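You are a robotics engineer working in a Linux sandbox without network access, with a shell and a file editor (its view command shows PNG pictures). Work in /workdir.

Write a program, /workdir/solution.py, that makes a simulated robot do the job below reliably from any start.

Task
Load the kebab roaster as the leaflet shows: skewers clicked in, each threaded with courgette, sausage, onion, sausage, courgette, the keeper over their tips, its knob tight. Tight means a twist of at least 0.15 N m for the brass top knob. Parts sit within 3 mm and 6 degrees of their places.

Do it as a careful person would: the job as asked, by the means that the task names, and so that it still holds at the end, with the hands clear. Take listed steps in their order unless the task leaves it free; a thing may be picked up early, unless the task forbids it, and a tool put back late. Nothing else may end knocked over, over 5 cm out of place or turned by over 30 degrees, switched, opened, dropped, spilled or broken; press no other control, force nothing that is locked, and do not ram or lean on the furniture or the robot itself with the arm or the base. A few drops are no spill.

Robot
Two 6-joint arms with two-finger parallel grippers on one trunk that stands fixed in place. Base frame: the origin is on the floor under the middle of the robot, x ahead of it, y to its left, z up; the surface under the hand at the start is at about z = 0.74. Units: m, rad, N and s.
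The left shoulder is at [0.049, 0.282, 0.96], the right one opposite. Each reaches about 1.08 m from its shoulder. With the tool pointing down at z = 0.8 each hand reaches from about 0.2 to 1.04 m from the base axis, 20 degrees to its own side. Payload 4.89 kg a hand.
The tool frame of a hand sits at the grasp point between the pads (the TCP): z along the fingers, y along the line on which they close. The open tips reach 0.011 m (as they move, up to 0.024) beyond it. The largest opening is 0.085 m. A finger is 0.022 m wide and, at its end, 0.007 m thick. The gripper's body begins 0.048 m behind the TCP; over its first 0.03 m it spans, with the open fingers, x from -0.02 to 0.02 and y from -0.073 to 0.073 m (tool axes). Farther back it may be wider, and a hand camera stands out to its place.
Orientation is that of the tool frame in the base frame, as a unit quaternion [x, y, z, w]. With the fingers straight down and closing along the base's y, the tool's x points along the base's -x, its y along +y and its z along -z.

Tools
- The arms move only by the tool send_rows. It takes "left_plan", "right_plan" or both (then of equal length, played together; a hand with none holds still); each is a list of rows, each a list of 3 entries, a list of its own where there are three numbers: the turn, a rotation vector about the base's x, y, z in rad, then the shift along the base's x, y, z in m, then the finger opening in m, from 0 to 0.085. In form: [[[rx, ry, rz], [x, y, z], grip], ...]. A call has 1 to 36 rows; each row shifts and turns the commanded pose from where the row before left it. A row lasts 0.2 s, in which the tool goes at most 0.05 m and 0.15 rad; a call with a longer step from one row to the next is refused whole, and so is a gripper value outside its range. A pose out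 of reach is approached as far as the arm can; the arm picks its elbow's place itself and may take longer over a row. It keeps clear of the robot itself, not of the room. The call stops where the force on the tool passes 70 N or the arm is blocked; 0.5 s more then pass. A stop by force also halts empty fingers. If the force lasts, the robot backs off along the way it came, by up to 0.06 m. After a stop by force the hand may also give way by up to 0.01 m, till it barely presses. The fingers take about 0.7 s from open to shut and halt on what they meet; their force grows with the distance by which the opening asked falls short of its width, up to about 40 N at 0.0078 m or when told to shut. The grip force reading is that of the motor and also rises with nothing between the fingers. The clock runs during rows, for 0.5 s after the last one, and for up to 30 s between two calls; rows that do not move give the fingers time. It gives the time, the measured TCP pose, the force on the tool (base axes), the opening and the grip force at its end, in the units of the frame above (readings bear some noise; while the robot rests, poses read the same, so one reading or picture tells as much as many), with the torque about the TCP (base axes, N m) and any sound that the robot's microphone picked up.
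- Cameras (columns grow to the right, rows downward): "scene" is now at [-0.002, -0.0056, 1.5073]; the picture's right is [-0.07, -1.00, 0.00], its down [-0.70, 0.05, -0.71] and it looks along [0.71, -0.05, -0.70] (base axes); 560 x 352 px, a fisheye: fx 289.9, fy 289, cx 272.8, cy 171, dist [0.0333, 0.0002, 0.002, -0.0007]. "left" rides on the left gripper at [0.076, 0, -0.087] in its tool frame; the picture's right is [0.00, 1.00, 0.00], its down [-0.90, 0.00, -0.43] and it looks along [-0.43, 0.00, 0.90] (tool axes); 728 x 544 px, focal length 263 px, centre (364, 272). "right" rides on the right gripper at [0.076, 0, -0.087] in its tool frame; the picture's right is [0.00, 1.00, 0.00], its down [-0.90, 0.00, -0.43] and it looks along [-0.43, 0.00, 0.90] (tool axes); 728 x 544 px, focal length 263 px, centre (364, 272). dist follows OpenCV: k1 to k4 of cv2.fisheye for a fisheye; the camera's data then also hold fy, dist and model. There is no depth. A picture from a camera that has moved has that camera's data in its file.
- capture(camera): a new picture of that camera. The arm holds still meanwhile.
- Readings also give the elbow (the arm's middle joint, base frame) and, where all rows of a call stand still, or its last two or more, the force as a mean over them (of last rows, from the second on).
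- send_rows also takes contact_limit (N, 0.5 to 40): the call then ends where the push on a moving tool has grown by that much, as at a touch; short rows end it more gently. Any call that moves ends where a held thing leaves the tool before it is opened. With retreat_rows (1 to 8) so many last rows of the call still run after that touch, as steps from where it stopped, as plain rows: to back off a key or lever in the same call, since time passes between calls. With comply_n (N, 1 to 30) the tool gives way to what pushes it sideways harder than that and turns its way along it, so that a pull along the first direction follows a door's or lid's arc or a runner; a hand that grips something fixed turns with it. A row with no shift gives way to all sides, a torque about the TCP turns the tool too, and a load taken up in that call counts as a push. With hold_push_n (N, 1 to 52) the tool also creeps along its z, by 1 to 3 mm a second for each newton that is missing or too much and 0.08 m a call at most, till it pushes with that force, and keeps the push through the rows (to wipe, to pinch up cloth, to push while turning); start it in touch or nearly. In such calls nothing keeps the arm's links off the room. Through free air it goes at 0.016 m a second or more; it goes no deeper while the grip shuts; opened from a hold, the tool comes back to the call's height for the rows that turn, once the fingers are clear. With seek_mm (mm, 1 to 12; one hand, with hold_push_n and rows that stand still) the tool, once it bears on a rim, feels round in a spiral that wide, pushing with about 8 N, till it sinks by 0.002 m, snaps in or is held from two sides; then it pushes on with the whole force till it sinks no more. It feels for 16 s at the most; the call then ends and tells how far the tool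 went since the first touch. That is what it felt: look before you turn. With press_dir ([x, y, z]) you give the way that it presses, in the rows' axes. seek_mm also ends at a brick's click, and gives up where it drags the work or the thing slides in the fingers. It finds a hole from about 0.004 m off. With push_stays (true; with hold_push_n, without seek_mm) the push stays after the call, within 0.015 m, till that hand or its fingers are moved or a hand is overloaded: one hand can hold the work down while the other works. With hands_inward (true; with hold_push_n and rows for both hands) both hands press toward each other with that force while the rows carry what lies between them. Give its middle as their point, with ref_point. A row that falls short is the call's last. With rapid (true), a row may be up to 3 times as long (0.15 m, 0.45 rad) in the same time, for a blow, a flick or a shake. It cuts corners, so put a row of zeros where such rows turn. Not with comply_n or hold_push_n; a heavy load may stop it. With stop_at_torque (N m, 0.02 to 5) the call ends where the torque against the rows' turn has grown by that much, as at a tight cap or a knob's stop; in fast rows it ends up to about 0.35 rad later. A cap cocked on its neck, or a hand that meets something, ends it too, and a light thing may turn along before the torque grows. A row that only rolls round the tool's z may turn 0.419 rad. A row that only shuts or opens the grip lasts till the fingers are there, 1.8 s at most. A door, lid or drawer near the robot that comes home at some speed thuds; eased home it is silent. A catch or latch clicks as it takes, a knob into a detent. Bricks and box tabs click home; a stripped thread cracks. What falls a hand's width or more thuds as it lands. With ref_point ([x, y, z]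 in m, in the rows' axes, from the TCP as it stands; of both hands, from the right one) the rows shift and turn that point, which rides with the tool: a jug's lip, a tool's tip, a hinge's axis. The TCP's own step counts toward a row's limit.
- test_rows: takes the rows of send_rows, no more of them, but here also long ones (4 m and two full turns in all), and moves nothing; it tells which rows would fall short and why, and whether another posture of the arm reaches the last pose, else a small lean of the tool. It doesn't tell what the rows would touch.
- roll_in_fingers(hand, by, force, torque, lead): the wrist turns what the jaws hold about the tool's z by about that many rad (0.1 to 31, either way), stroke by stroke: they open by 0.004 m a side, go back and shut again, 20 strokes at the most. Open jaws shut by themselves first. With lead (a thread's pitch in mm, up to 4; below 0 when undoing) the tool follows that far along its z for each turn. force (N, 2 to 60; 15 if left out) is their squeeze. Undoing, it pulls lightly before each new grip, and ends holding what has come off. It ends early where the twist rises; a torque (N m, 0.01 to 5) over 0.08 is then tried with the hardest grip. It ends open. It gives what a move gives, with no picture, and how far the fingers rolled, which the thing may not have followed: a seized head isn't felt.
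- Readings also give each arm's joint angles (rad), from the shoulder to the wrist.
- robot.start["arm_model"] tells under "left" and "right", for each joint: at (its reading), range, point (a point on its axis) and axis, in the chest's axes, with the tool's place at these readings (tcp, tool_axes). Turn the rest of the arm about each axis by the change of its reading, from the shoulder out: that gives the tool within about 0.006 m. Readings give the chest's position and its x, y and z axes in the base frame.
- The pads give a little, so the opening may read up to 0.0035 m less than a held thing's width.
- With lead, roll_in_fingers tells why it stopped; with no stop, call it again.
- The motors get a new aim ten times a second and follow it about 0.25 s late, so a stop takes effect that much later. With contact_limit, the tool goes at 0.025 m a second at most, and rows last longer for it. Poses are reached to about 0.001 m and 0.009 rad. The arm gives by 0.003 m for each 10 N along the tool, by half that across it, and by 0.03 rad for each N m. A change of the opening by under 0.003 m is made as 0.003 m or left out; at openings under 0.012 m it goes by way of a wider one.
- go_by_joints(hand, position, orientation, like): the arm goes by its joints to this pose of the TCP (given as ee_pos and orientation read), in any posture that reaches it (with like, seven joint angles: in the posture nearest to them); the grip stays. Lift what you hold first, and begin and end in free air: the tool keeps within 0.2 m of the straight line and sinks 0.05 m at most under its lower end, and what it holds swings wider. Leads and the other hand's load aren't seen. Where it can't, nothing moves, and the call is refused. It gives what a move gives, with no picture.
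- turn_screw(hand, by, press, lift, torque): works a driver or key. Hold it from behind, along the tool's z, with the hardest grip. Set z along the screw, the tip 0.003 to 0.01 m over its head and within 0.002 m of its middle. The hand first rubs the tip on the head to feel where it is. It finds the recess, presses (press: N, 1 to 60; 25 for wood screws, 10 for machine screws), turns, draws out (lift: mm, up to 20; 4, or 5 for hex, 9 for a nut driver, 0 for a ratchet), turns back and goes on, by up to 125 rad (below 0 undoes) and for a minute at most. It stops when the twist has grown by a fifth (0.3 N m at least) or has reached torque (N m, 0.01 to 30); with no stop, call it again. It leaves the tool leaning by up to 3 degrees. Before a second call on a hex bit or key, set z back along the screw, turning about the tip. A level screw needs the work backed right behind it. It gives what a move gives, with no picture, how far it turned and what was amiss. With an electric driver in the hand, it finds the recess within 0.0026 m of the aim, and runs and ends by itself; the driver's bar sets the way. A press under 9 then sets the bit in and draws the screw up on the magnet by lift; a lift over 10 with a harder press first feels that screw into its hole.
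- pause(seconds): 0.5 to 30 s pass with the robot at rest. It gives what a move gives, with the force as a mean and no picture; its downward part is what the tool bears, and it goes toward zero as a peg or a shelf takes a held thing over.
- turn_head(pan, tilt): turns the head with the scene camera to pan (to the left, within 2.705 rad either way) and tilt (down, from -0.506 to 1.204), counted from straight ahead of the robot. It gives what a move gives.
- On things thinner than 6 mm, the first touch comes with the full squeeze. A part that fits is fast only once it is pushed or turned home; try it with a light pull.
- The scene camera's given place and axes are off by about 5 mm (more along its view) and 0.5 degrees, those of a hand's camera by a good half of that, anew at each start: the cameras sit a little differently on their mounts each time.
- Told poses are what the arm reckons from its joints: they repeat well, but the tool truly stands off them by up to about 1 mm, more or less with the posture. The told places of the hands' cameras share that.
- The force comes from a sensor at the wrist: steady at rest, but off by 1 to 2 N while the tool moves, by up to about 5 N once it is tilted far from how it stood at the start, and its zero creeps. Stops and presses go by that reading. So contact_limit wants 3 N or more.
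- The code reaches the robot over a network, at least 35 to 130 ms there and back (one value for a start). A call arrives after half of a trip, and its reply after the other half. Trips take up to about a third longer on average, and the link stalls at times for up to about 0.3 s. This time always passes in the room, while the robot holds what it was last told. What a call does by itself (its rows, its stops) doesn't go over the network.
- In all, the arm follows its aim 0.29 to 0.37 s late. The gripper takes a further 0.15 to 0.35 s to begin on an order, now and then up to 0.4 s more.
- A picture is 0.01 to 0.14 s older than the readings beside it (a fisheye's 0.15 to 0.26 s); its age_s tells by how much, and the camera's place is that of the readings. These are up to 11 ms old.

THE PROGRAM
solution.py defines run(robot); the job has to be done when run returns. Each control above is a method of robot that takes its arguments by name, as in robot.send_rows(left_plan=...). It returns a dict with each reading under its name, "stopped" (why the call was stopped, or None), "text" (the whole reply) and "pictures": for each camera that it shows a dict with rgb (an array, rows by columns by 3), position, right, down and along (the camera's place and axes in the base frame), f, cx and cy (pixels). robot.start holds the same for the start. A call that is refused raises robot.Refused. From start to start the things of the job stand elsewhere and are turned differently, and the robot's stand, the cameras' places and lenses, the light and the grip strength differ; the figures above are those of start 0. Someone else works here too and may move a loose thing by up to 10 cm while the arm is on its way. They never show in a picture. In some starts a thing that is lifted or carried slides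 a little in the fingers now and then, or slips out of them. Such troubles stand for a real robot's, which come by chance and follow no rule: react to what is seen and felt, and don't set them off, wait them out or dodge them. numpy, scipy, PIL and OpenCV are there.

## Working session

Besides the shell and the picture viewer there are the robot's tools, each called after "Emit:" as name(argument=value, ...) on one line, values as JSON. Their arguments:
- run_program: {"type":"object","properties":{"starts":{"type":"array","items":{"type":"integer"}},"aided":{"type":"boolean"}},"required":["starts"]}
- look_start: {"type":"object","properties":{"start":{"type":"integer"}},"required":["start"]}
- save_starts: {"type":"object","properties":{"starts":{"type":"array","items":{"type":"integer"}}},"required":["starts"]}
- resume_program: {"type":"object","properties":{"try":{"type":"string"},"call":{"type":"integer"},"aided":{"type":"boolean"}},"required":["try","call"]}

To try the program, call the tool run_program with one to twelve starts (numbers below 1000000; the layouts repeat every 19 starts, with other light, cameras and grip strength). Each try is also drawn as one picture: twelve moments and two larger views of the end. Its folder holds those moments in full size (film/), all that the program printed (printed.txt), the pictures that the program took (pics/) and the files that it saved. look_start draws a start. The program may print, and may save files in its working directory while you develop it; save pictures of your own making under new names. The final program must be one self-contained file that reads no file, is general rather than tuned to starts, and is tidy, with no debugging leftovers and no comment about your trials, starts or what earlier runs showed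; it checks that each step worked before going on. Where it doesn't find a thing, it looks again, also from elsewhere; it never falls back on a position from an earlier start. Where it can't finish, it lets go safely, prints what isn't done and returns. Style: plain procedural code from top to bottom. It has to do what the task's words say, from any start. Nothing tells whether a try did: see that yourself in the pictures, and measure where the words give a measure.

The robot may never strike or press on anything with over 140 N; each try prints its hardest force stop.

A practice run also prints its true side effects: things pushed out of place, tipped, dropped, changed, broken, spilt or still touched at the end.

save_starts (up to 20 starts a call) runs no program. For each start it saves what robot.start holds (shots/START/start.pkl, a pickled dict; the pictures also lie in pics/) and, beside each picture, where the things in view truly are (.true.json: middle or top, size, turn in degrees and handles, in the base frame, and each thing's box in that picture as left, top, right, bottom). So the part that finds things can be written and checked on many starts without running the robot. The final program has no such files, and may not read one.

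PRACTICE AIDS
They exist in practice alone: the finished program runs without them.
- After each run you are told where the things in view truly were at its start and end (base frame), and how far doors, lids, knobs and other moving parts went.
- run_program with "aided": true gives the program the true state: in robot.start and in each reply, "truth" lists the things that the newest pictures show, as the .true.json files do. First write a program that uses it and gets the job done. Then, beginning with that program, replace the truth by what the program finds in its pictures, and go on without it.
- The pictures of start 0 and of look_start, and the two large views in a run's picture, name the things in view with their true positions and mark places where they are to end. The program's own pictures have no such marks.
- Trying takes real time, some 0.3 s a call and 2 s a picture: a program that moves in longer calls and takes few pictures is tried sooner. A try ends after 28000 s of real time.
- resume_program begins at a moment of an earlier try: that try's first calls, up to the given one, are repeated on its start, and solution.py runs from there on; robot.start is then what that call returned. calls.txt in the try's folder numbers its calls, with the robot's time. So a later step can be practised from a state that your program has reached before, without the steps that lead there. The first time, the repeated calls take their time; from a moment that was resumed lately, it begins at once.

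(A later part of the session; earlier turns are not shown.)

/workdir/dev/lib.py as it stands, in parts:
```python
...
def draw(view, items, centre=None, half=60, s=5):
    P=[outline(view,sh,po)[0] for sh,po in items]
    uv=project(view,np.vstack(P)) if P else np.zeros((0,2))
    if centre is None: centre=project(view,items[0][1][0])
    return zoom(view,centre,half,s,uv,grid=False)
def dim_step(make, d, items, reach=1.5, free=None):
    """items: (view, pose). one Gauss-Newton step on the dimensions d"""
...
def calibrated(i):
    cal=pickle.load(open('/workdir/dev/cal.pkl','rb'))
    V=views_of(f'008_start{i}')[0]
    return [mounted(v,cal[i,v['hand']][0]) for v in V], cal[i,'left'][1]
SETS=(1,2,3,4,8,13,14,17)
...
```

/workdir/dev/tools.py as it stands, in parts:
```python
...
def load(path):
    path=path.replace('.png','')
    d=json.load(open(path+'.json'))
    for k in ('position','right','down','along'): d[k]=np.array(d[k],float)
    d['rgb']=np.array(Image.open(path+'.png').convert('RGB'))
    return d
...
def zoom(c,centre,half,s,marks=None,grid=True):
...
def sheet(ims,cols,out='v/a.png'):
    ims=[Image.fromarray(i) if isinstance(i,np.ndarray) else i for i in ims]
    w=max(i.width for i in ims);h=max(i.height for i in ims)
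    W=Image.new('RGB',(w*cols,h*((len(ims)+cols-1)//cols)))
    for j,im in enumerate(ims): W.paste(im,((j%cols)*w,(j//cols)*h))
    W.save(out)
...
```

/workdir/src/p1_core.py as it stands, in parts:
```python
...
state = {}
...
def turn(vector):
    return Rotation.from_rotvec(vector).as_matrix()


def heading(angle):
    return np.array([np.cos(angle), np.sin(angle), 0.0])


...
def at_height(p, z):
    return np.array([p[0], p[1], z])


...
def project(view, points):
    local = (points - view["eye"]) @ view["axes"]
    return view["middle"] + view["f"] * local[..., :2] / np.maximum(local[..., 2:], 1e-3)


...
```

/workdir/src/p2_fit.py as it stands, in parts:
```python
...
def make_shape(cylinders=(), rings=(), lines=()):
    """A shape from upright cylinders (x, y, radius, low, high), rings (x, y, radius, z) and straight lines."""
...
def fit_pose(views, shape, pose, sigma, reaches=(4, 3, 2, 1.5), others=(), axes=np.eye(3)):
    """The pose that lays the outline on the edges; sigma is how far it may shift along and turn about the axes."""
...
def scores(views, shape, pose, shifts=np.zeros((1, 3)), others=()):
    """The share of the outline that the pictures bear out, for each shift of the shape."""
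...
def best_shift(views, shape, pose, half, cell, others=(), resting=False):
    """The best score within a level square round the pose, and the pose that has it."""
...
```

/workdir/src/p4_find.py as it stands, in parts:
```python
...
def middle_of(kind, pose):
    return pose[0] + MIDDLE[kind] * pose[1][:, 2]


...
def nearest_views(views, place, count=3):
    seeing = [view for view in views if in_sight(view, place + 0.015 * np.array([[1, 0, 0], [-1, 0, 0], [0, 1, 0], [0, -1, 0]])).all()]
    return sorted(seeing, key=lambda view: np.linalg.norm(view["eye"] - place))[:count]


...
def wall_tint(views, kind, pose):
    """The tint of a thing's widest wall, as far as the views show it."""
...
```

View /workdir/v/a.png

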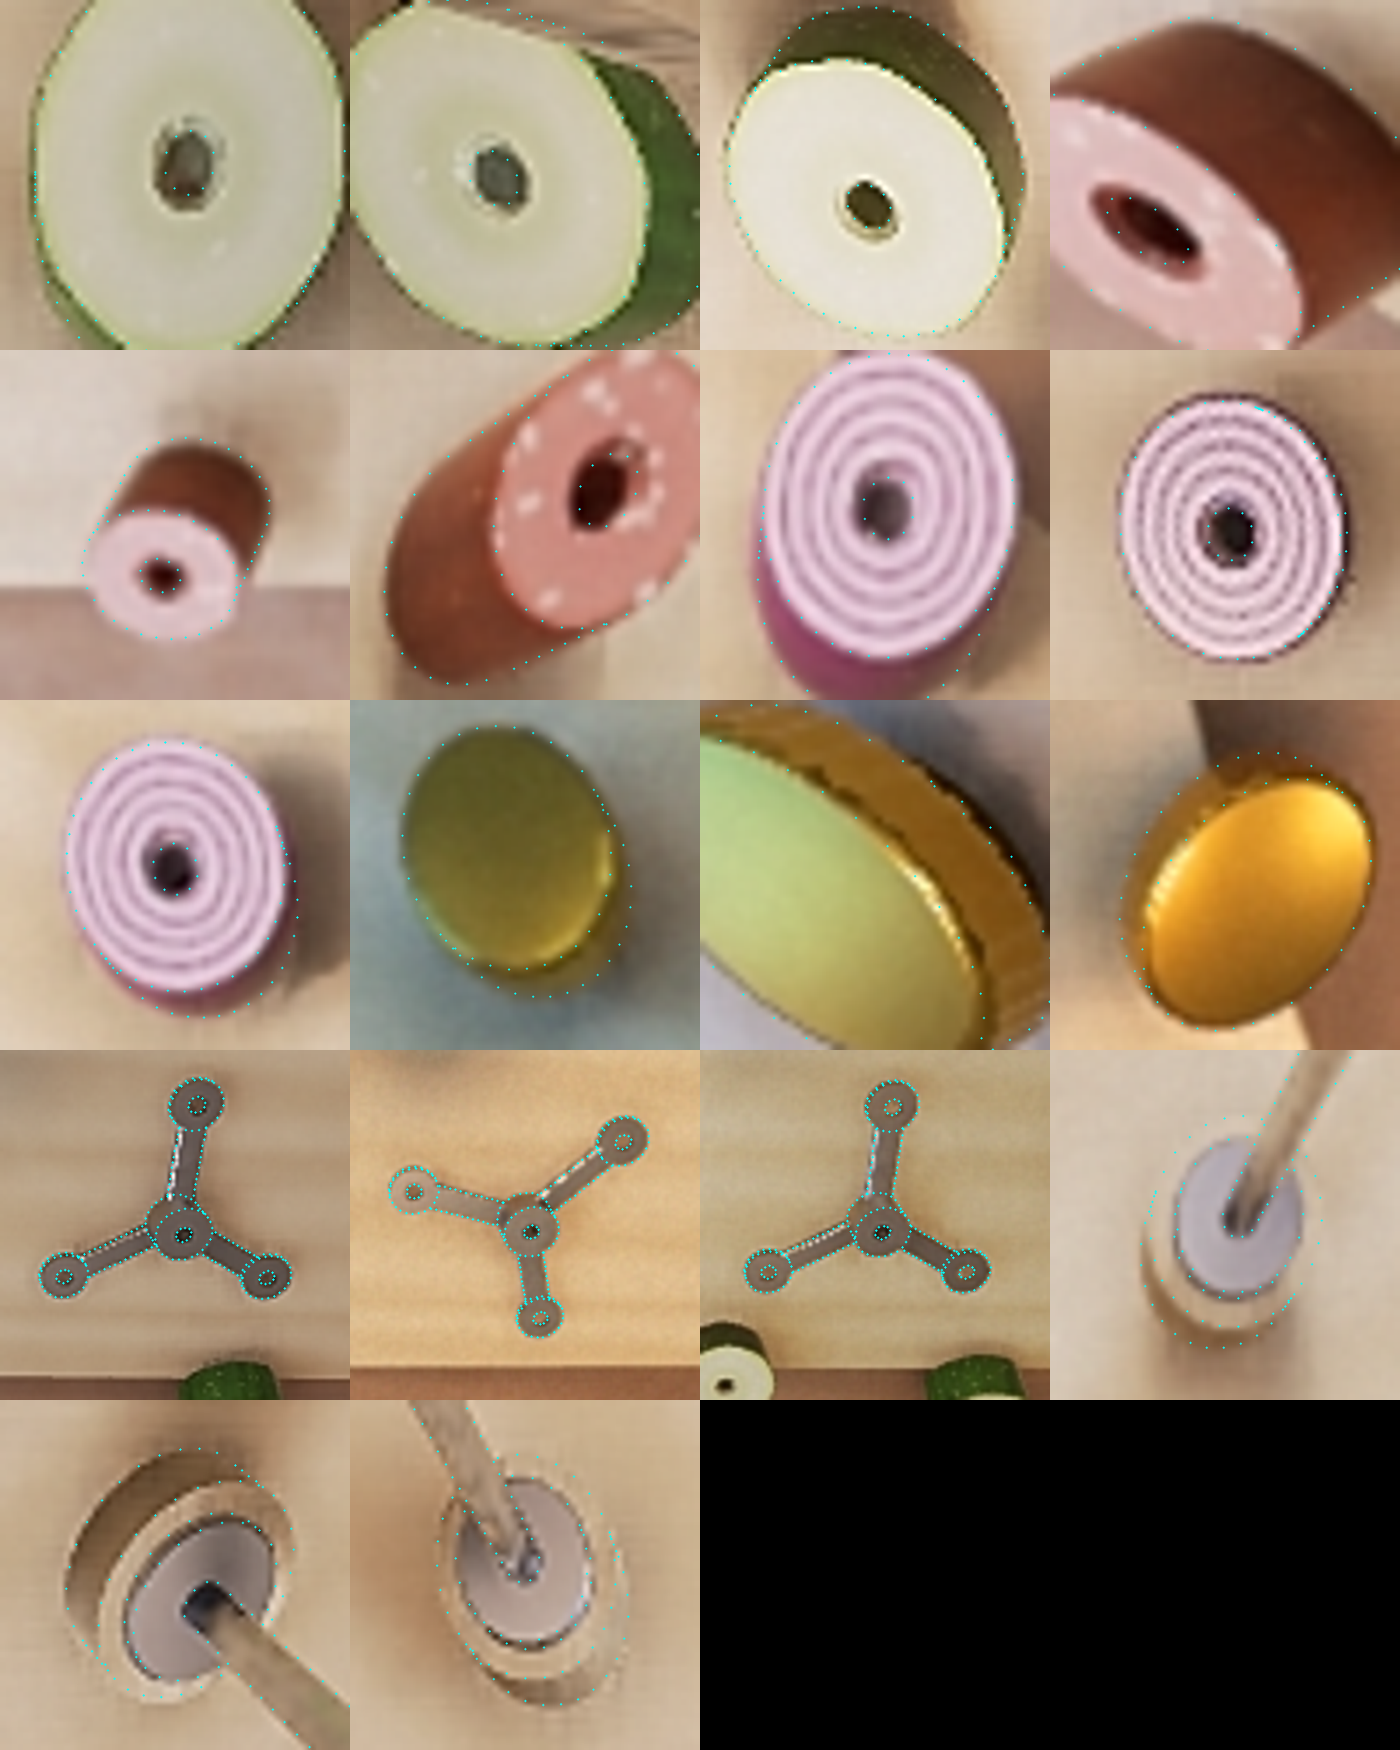

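```bash
cd /workdir; cat dev/e4.py dev/e5.py; grep -v "^left_\|^right_j\|elbow\|chest" runs/006_start0/printed.txt | cut -c1-260 | head -30; cat > dev/t14.py <<'EOF'
exec(open('/workdir/dev/lib.py').read())
found=pickle.load(open('dev/found.pkl','rb')); room=pickle.load(open('dev/room.pkl','rb'))
ims=[]
for i in (1,14):
    V,r=calibrated(i); state.update(room[i])
    s,p=max([res['knob',False] for c,res in found[i] if res['knob',False][1] is not None and wall_tint(nearest_views(V,c,4),'knob',res['knob',False][1])[1]<-0.25],key=lambda t:t[0])
    print(i,s,p[0],p[1][:,2])
    for v in nearest_views(V,p[0],4): ims.append(draw(v,[(SHAPES['knob'],p)],project(v,middle_of('knob',p)),25,7))
sheet(ims,4)
EOF
python3 dev/t14.py
```

```text
def run(robot):
    begin(robot)
    C = np.array([0.7804, -0.07, 0.])
    h = 'right'
    move('left', [0.4, 0.6, 1.1], down(0))
    for K, a, yaw in (([0.8355, -0.2196, 0], -np.pi / 3, 2.09), ([0.8355, 0.0797, 0], np.pi / 3, -2.09), ([0.7704, 0.0798, 0], np.pi, 0)):
        K = np.array(K)
        move(h, K + [0, 0, 0.96], down(0), grip=0.03)
        move(h, K + [0, 0, 0.96], down(yaw))
        move(h, K + [0, 0, 0.852], down(yaw)); say(h, 'down')
        grip(h, 0); say(h, 'shut')
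        rel(h, [0, 0, 0.05], 4)
        T = C + 0.048 * np.array([np.cos(a), np.sin(a), 0])
        move(h, T + [0, 0, 0.90]); move(h, T + [0, 0, 0.872]); say(h, 'over'); shot(h, 'over')
        rel(h, [0, 0, -0.02], 10, contact_limit=5); say(h, 'touch')
        if yaw > 0:
            for i in range(18):
                r = rel(h, [0, 0, -0.002], 1); say(h, 'push')
                if r[h + '_wrist_force'][2] > 48: break
            rel(h, [0, 0, 0.014], 2); say(h, 'ease')
        else:
            r = still(h, 8, hold_push_n=50); say(h, 'hold'); S['cmd'][h] = pose(h)
            r = still(h, 2); say(h, 'rest')
        shot(h, 'pushed')
        rel(h, [0, 0, 0.002], 2); say(h, 'pull')
        grip(h, 0.03); say(h, 'open')
        rel(h, [0, 0, 0.1], 4); say(h, 'up')
    shot(h, 'after')
    move(h, [0.66, -0.127, 0.96], down(0), grip=0.06)
    move(h, [0.66, -0.127, 0.80], down(0)); shot(h, 'knob')
    move(h, [0.647, -0.127, 0.96], down(0))
    move(h, [0.647, -0.09, 0.96], down(1.57, 0.5))
    move(h, [0.647, -0.14, 0.80], down(1.57, 0.5)); shot(h, 'knob')
    move(h, [0.647, -0.17, 0.79], down(1.57, 0.7)); shot(h, 'knob')
    move(h, [0.647, -0.14, 0.96], down(0))
    move(h, [0.845, 0.274, 0.96], down(0))
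    move(h, [0.865, 0.274, 0.82], down(0)); shot(h, 'keeper')
    move(h, [0.845, 0.274, 0.82], down(1.57)); shot(h, 'keeper')
    move(h, [0.845, 0.274, 0.82], down(0.))
    move(h, [0.81, 0.274, 0.80], down(0., 0.5)); shot(h, 'keeper')
    move(h, [0.845, 0.274, 0.85], down(0.))
    dump()
def run(robot):
    begin(robot); h='right'; S['grip'][h]=0.03
    say(h,'start')
    r=move(h, [0.8355, 0.0797, 0.96], down(0), grip=0.03); say(h,'a'); print(r['stopped'], r['right_joint angles'], list(r.keys()))
    r=move(h, [0.8355, 0.0797, 0.96], down(-2.09)); say(h,'b'); print(r['stopped'], r['right_joint angles'])
    print(robot.test_rows(right_plan=[[[0,0,0],[0.5,0,0],0.03]]))
    print(robot.test_rows(right_plan=[[[0,0,0],[-0.1,0,0],0.03]]))
start t 40.0 [0.8042, -0.1118, 0.9428] [0.865, -0.502, 0.0, 0.0] F [0.0, 0.2, -1.0] T [-0.04, 0.0, -0.03] open 0.03 0.0 | []
a t 43.5 [0.8258, 0.0394, 0.9559] [-0.213, 0.977, 0.0, 0.003] F [-0.1, -0.3, -0.6] T [0.04, -0.02, -0.01] open 0.03 0.2 | ['right hand out of reach, approached as far as the arm can: row 14 (row 14: joint 3 at its end (1 is at the shoulder); short by 0.008 m a
b t 47.8 [0.8251, 0.0384, 0.9556] [0.737, 0.676, 0.0, 0.003] F [-0.1, 0.2, -0.6] T [-0.03, -0.01, -0.01] open 0.03 0.2 | []
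None [0.391, 1.255, 0.0, 0.044, 1.3, 1.576, 2.047]
{'stopped': None, 'text': 'right hand would fall short: row 1 (row 1: joint 3 at its end (1 is at the shoulder); short by 0.501 m and 0.0 rad; no clear posture reaches the last pose from here)', 'right hand would fall short': 'row 1 (row 1: joint 3 at its end 
{'stopped': None, 'text': 'every row is in reach', 'every row is in reach': '', 'pictures': {}}
1 0.4387935232188773 [ 0.443  -0.2571  0.7469] [0.7167 0.4505 0.5324]
14 0.5618209102438827 [ 0.9496 -0.1846  0.7634] [ 0.1048 -0.1068 -0.9887]
```

View /workdir/v/a.png

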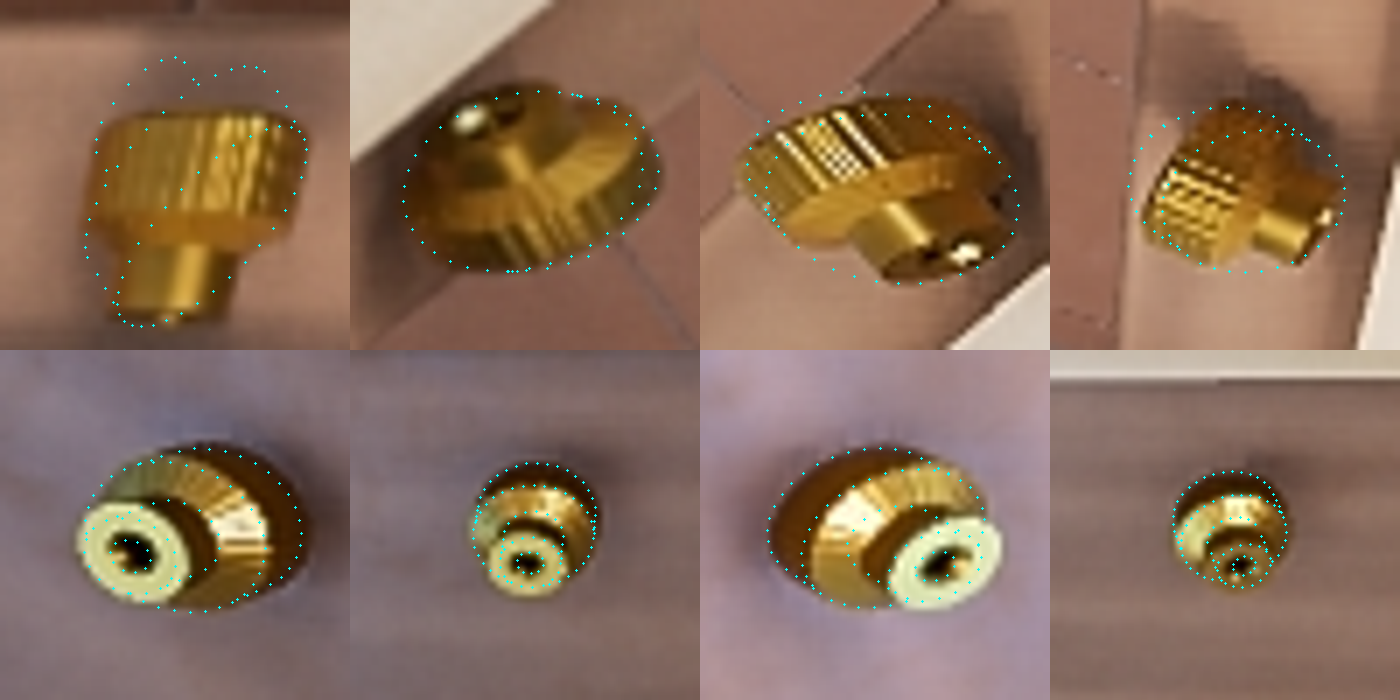

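```bash
cd /workdir; cat > dev/t15.py <<'EOF'
exec(open('/workdir/dev/lib.py').read())
good=pickle.load(open('dev/good.pkl','rb')); room=pickle.load(open('dev/room.pkl','rb')); cal=pickle.load(open('dev/cal.pkl','rb'))
def mk(d): return make_shape([(0,0,d[0],0,d[5]),(0,0,d[2],d[1],d[3])],[(0,0,d[4],0)])
d=np.array([0.008,0.011,0.0145,0.022,0.003,0.009]); I=[]
for i in SETS:
    V,r=calibrated(i); state.update(room[i])
    if i==1: p=(np.array([0.463,-0.251,0.7545]),turn([0,-np.pi/2,0])); 
    else: p=[g[1] for g in good[i] if g[0]=='knob'][0]
    W=nearest_views(V,p[0],6); W=[v for v in W if v['hand']=='right']
    if i==1:
        c=[best_shift(W,mk(d),(np.array([0.451,-0.251,0.7545])-0.013*R[:,2],R),0.016,0.001,resting=True) for R in [turn(t*heading(a)) for a in np.arange(0,6.28,0.2) for t in (1.3,1.57)]]
        s,p=max(c,key=lambda t:t[0]); print(s,p[0],p[1][:,2])
    if i==14: p=(at_height(p[0],0.762),turn([np.pi,0,0]))
    flat=abs(p[1][2,2])>0.99 and i not in(8,)
    I.append([W,p,[.002,.002,.002]+([.0,.0,0] if flat else [.1,.1,.1]),i])
for reach in (3,2,2,2,1.5,1.5):
    sh=mk(d)
    for it in I: it[1]=fit_pose(it[0],sh,it[1],it[2],(reach,))
    d,rms=dim_step(mk,d,[(v,p) for W,p,_,_ in I for v in W],reach); print((d*1000).round(2),rms)
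ims=[]
for W,p,_,i in I:
    print(i,p[0],p[1][:,2],scores(W,mk(d),p))
    if i in(1,14,8): ims+=[draw(v,[(mk(d),p)],project(v,middle_of('knob',p)),25,7) for v in (W*2)[:4]]
sheet(ims,4)
EOF
python3 dev/t15.py
```

```text
0.3608494763254607 [ 0.4495 -0.2617  0.752 ] [0.4967 0.8257 0.2675]
[ 8.05 10.66 14.29 21.94  3.26  8.56] 0.6088149162388883
[ 8.15 10.59 14.26 21.91  3.29  8.46] 0.567530613078511
[ 8.25 10.52 14.25 21.86  3.29  8.23] 0.5638883393802507
[ 8.29 10.45 14.24 21.83  3.28  8.11] 0.5639796201464945
[ 8.3  10.42 14.25 21.78  3.29  8.07] 0.5454062506486501
[ 8.33 10.42 14.26 21.75  3.29  7.93] 0.5438246147701499
1 [ 0.4489 -0.2609  0.7522] [0.5171 0.7897 0.3302] [0.3691]
2 [ 0.6254 -0.0911  0.7505] [-0.064   0.0487  0.9968] [0.7379]
3 [ 0.7297 -0.3394  0.7518] [0.0052 0.0042 1.    ] [0.714]
4 [ 0.6292 -0.0693  0.7515] [0.001  0.0026 1.    ] [0.7334]
8 [ 0.517  -0.2807  0.7428] [-0.1532 -0.0156  0.9881] [0.6927]
13 [ 0.8228 -0.3418  0.7524] [-0.0002 -0.0086  1.    ] [0.705]
14 [ 0.9502 -0.1854  0.7628] [ 0. -0. -1.] [0.6272]
17 [ 0.5256 -0.1551  0.7497] [ 0.0671 -0.0073  0.9977] [0.7002]
```

View /workdir/v/a.png

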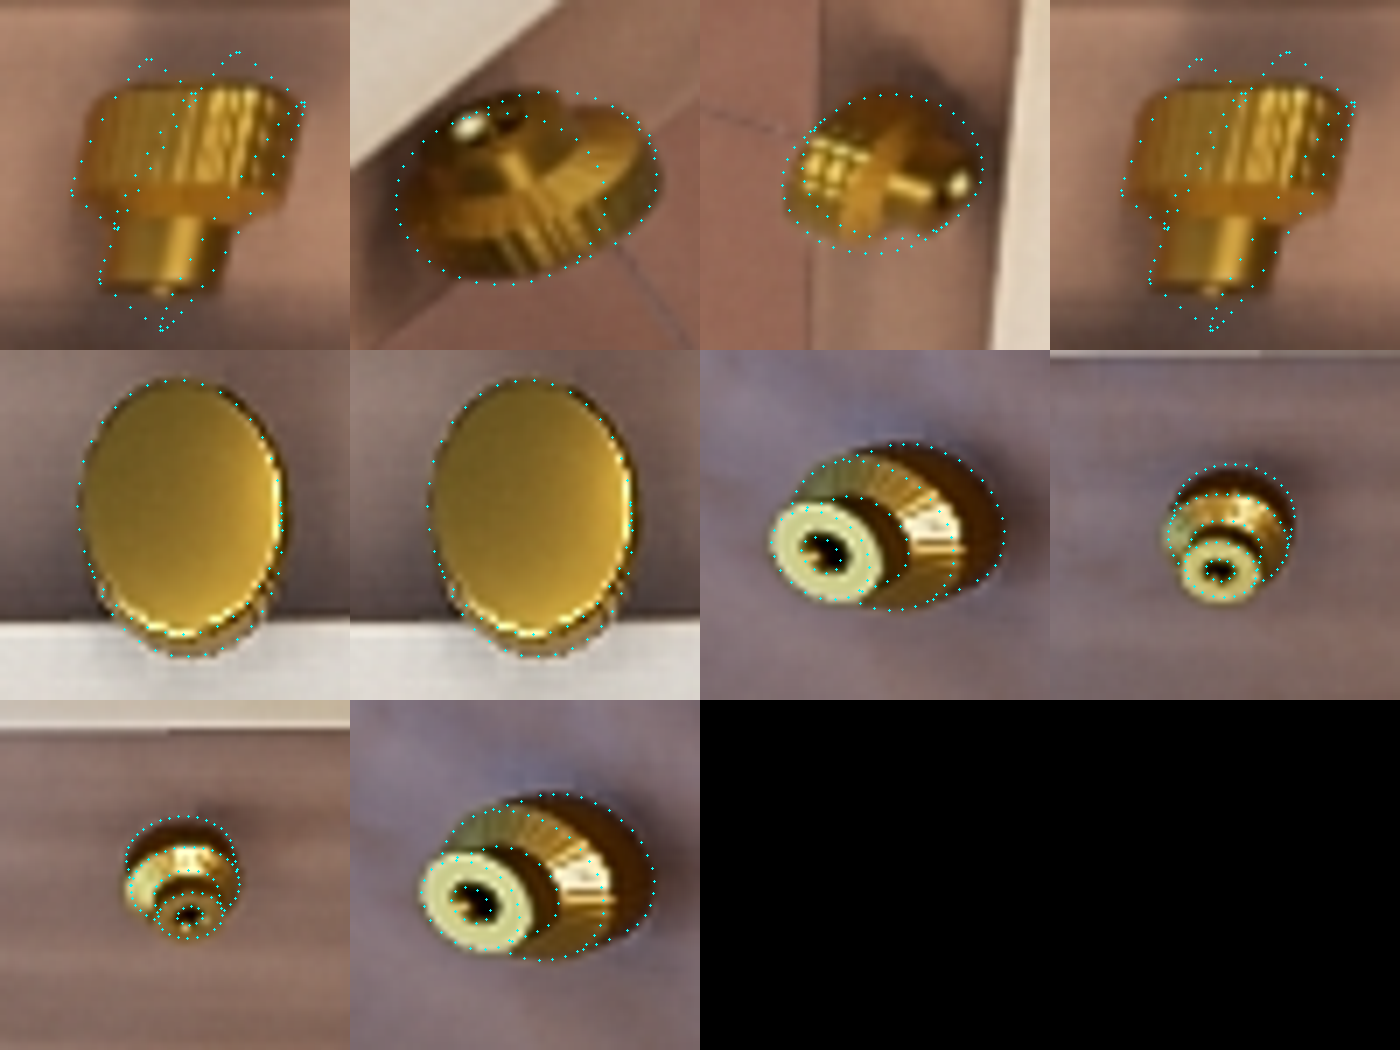

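```bash
cd /workdir; cat > dev/t16.py <<'EOF'
exec(open('/workdir/dev/lib.py').read())
room=pickle.load(open('dev/room.pkl','rb'))
def mk(d): return make_shape([(0,0,d[0],0,d[5]),(0,0,d[2],d[1],d[3])],[(0,0,d[4],0)])
sh=mk(np.array([8.3,10.5,14.3,21.8,3.2,8])/1000)
V,r=calibrated(1); state.update(room[1])
W=[v for v in nearest_views(V,np.array([0.451,-0.251,0.7545]),6) if v['hand']=='right']
R=turn([0,-np.pi/2,0]); ims=[]
s,p=best_shift(W,sh,(np.array([0.451,-0.251,0.7545])-0.013*R[:,2],R),0.016,0.001,resting=True); print(s,p[0])
ims+=[draw(v,[(sh,p)],project(v,middle_of('knob',p)),25,7) for v in (W*2)[:4]]
p=fit_pose(W,sh,p,[.004,.004,.004,.2,.2,.2],(3,3,2,2,1.5)); print(p[0],p[1][:,2],scores(W,sh,p))
ims+=[draw(v,[(sh,p)],project(v,middle_of('knob',p)),25,7) for v in (W*2)[:4]]
for v in (W*2)[:4]:
    f=v['field']; a=np.arctan2(f[...,1],f[...,0]); m=np.linalg.norm(f,axis=2)
    hsv=np.dstack([(a+np.pi)/2/np.pi*179,255+0*m,255*m]).astype(np.uint8)
    ims.append(zoom(dict(rgb=cv2.cvtColor(hsv,cv2.COLOR_HSV2RGB)),project(v,middle_of('knob',p)),25,7,grid=False))
sheet(ims,4)
EOF
python3 dev/t16.py
```

```text
0.37977542456884616 [ 0.469  -0.25    0.7555]
[ 0.4683 -0.2511  0.7545] [-0.9984  0.0459 -0.0334] [0.417]
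```

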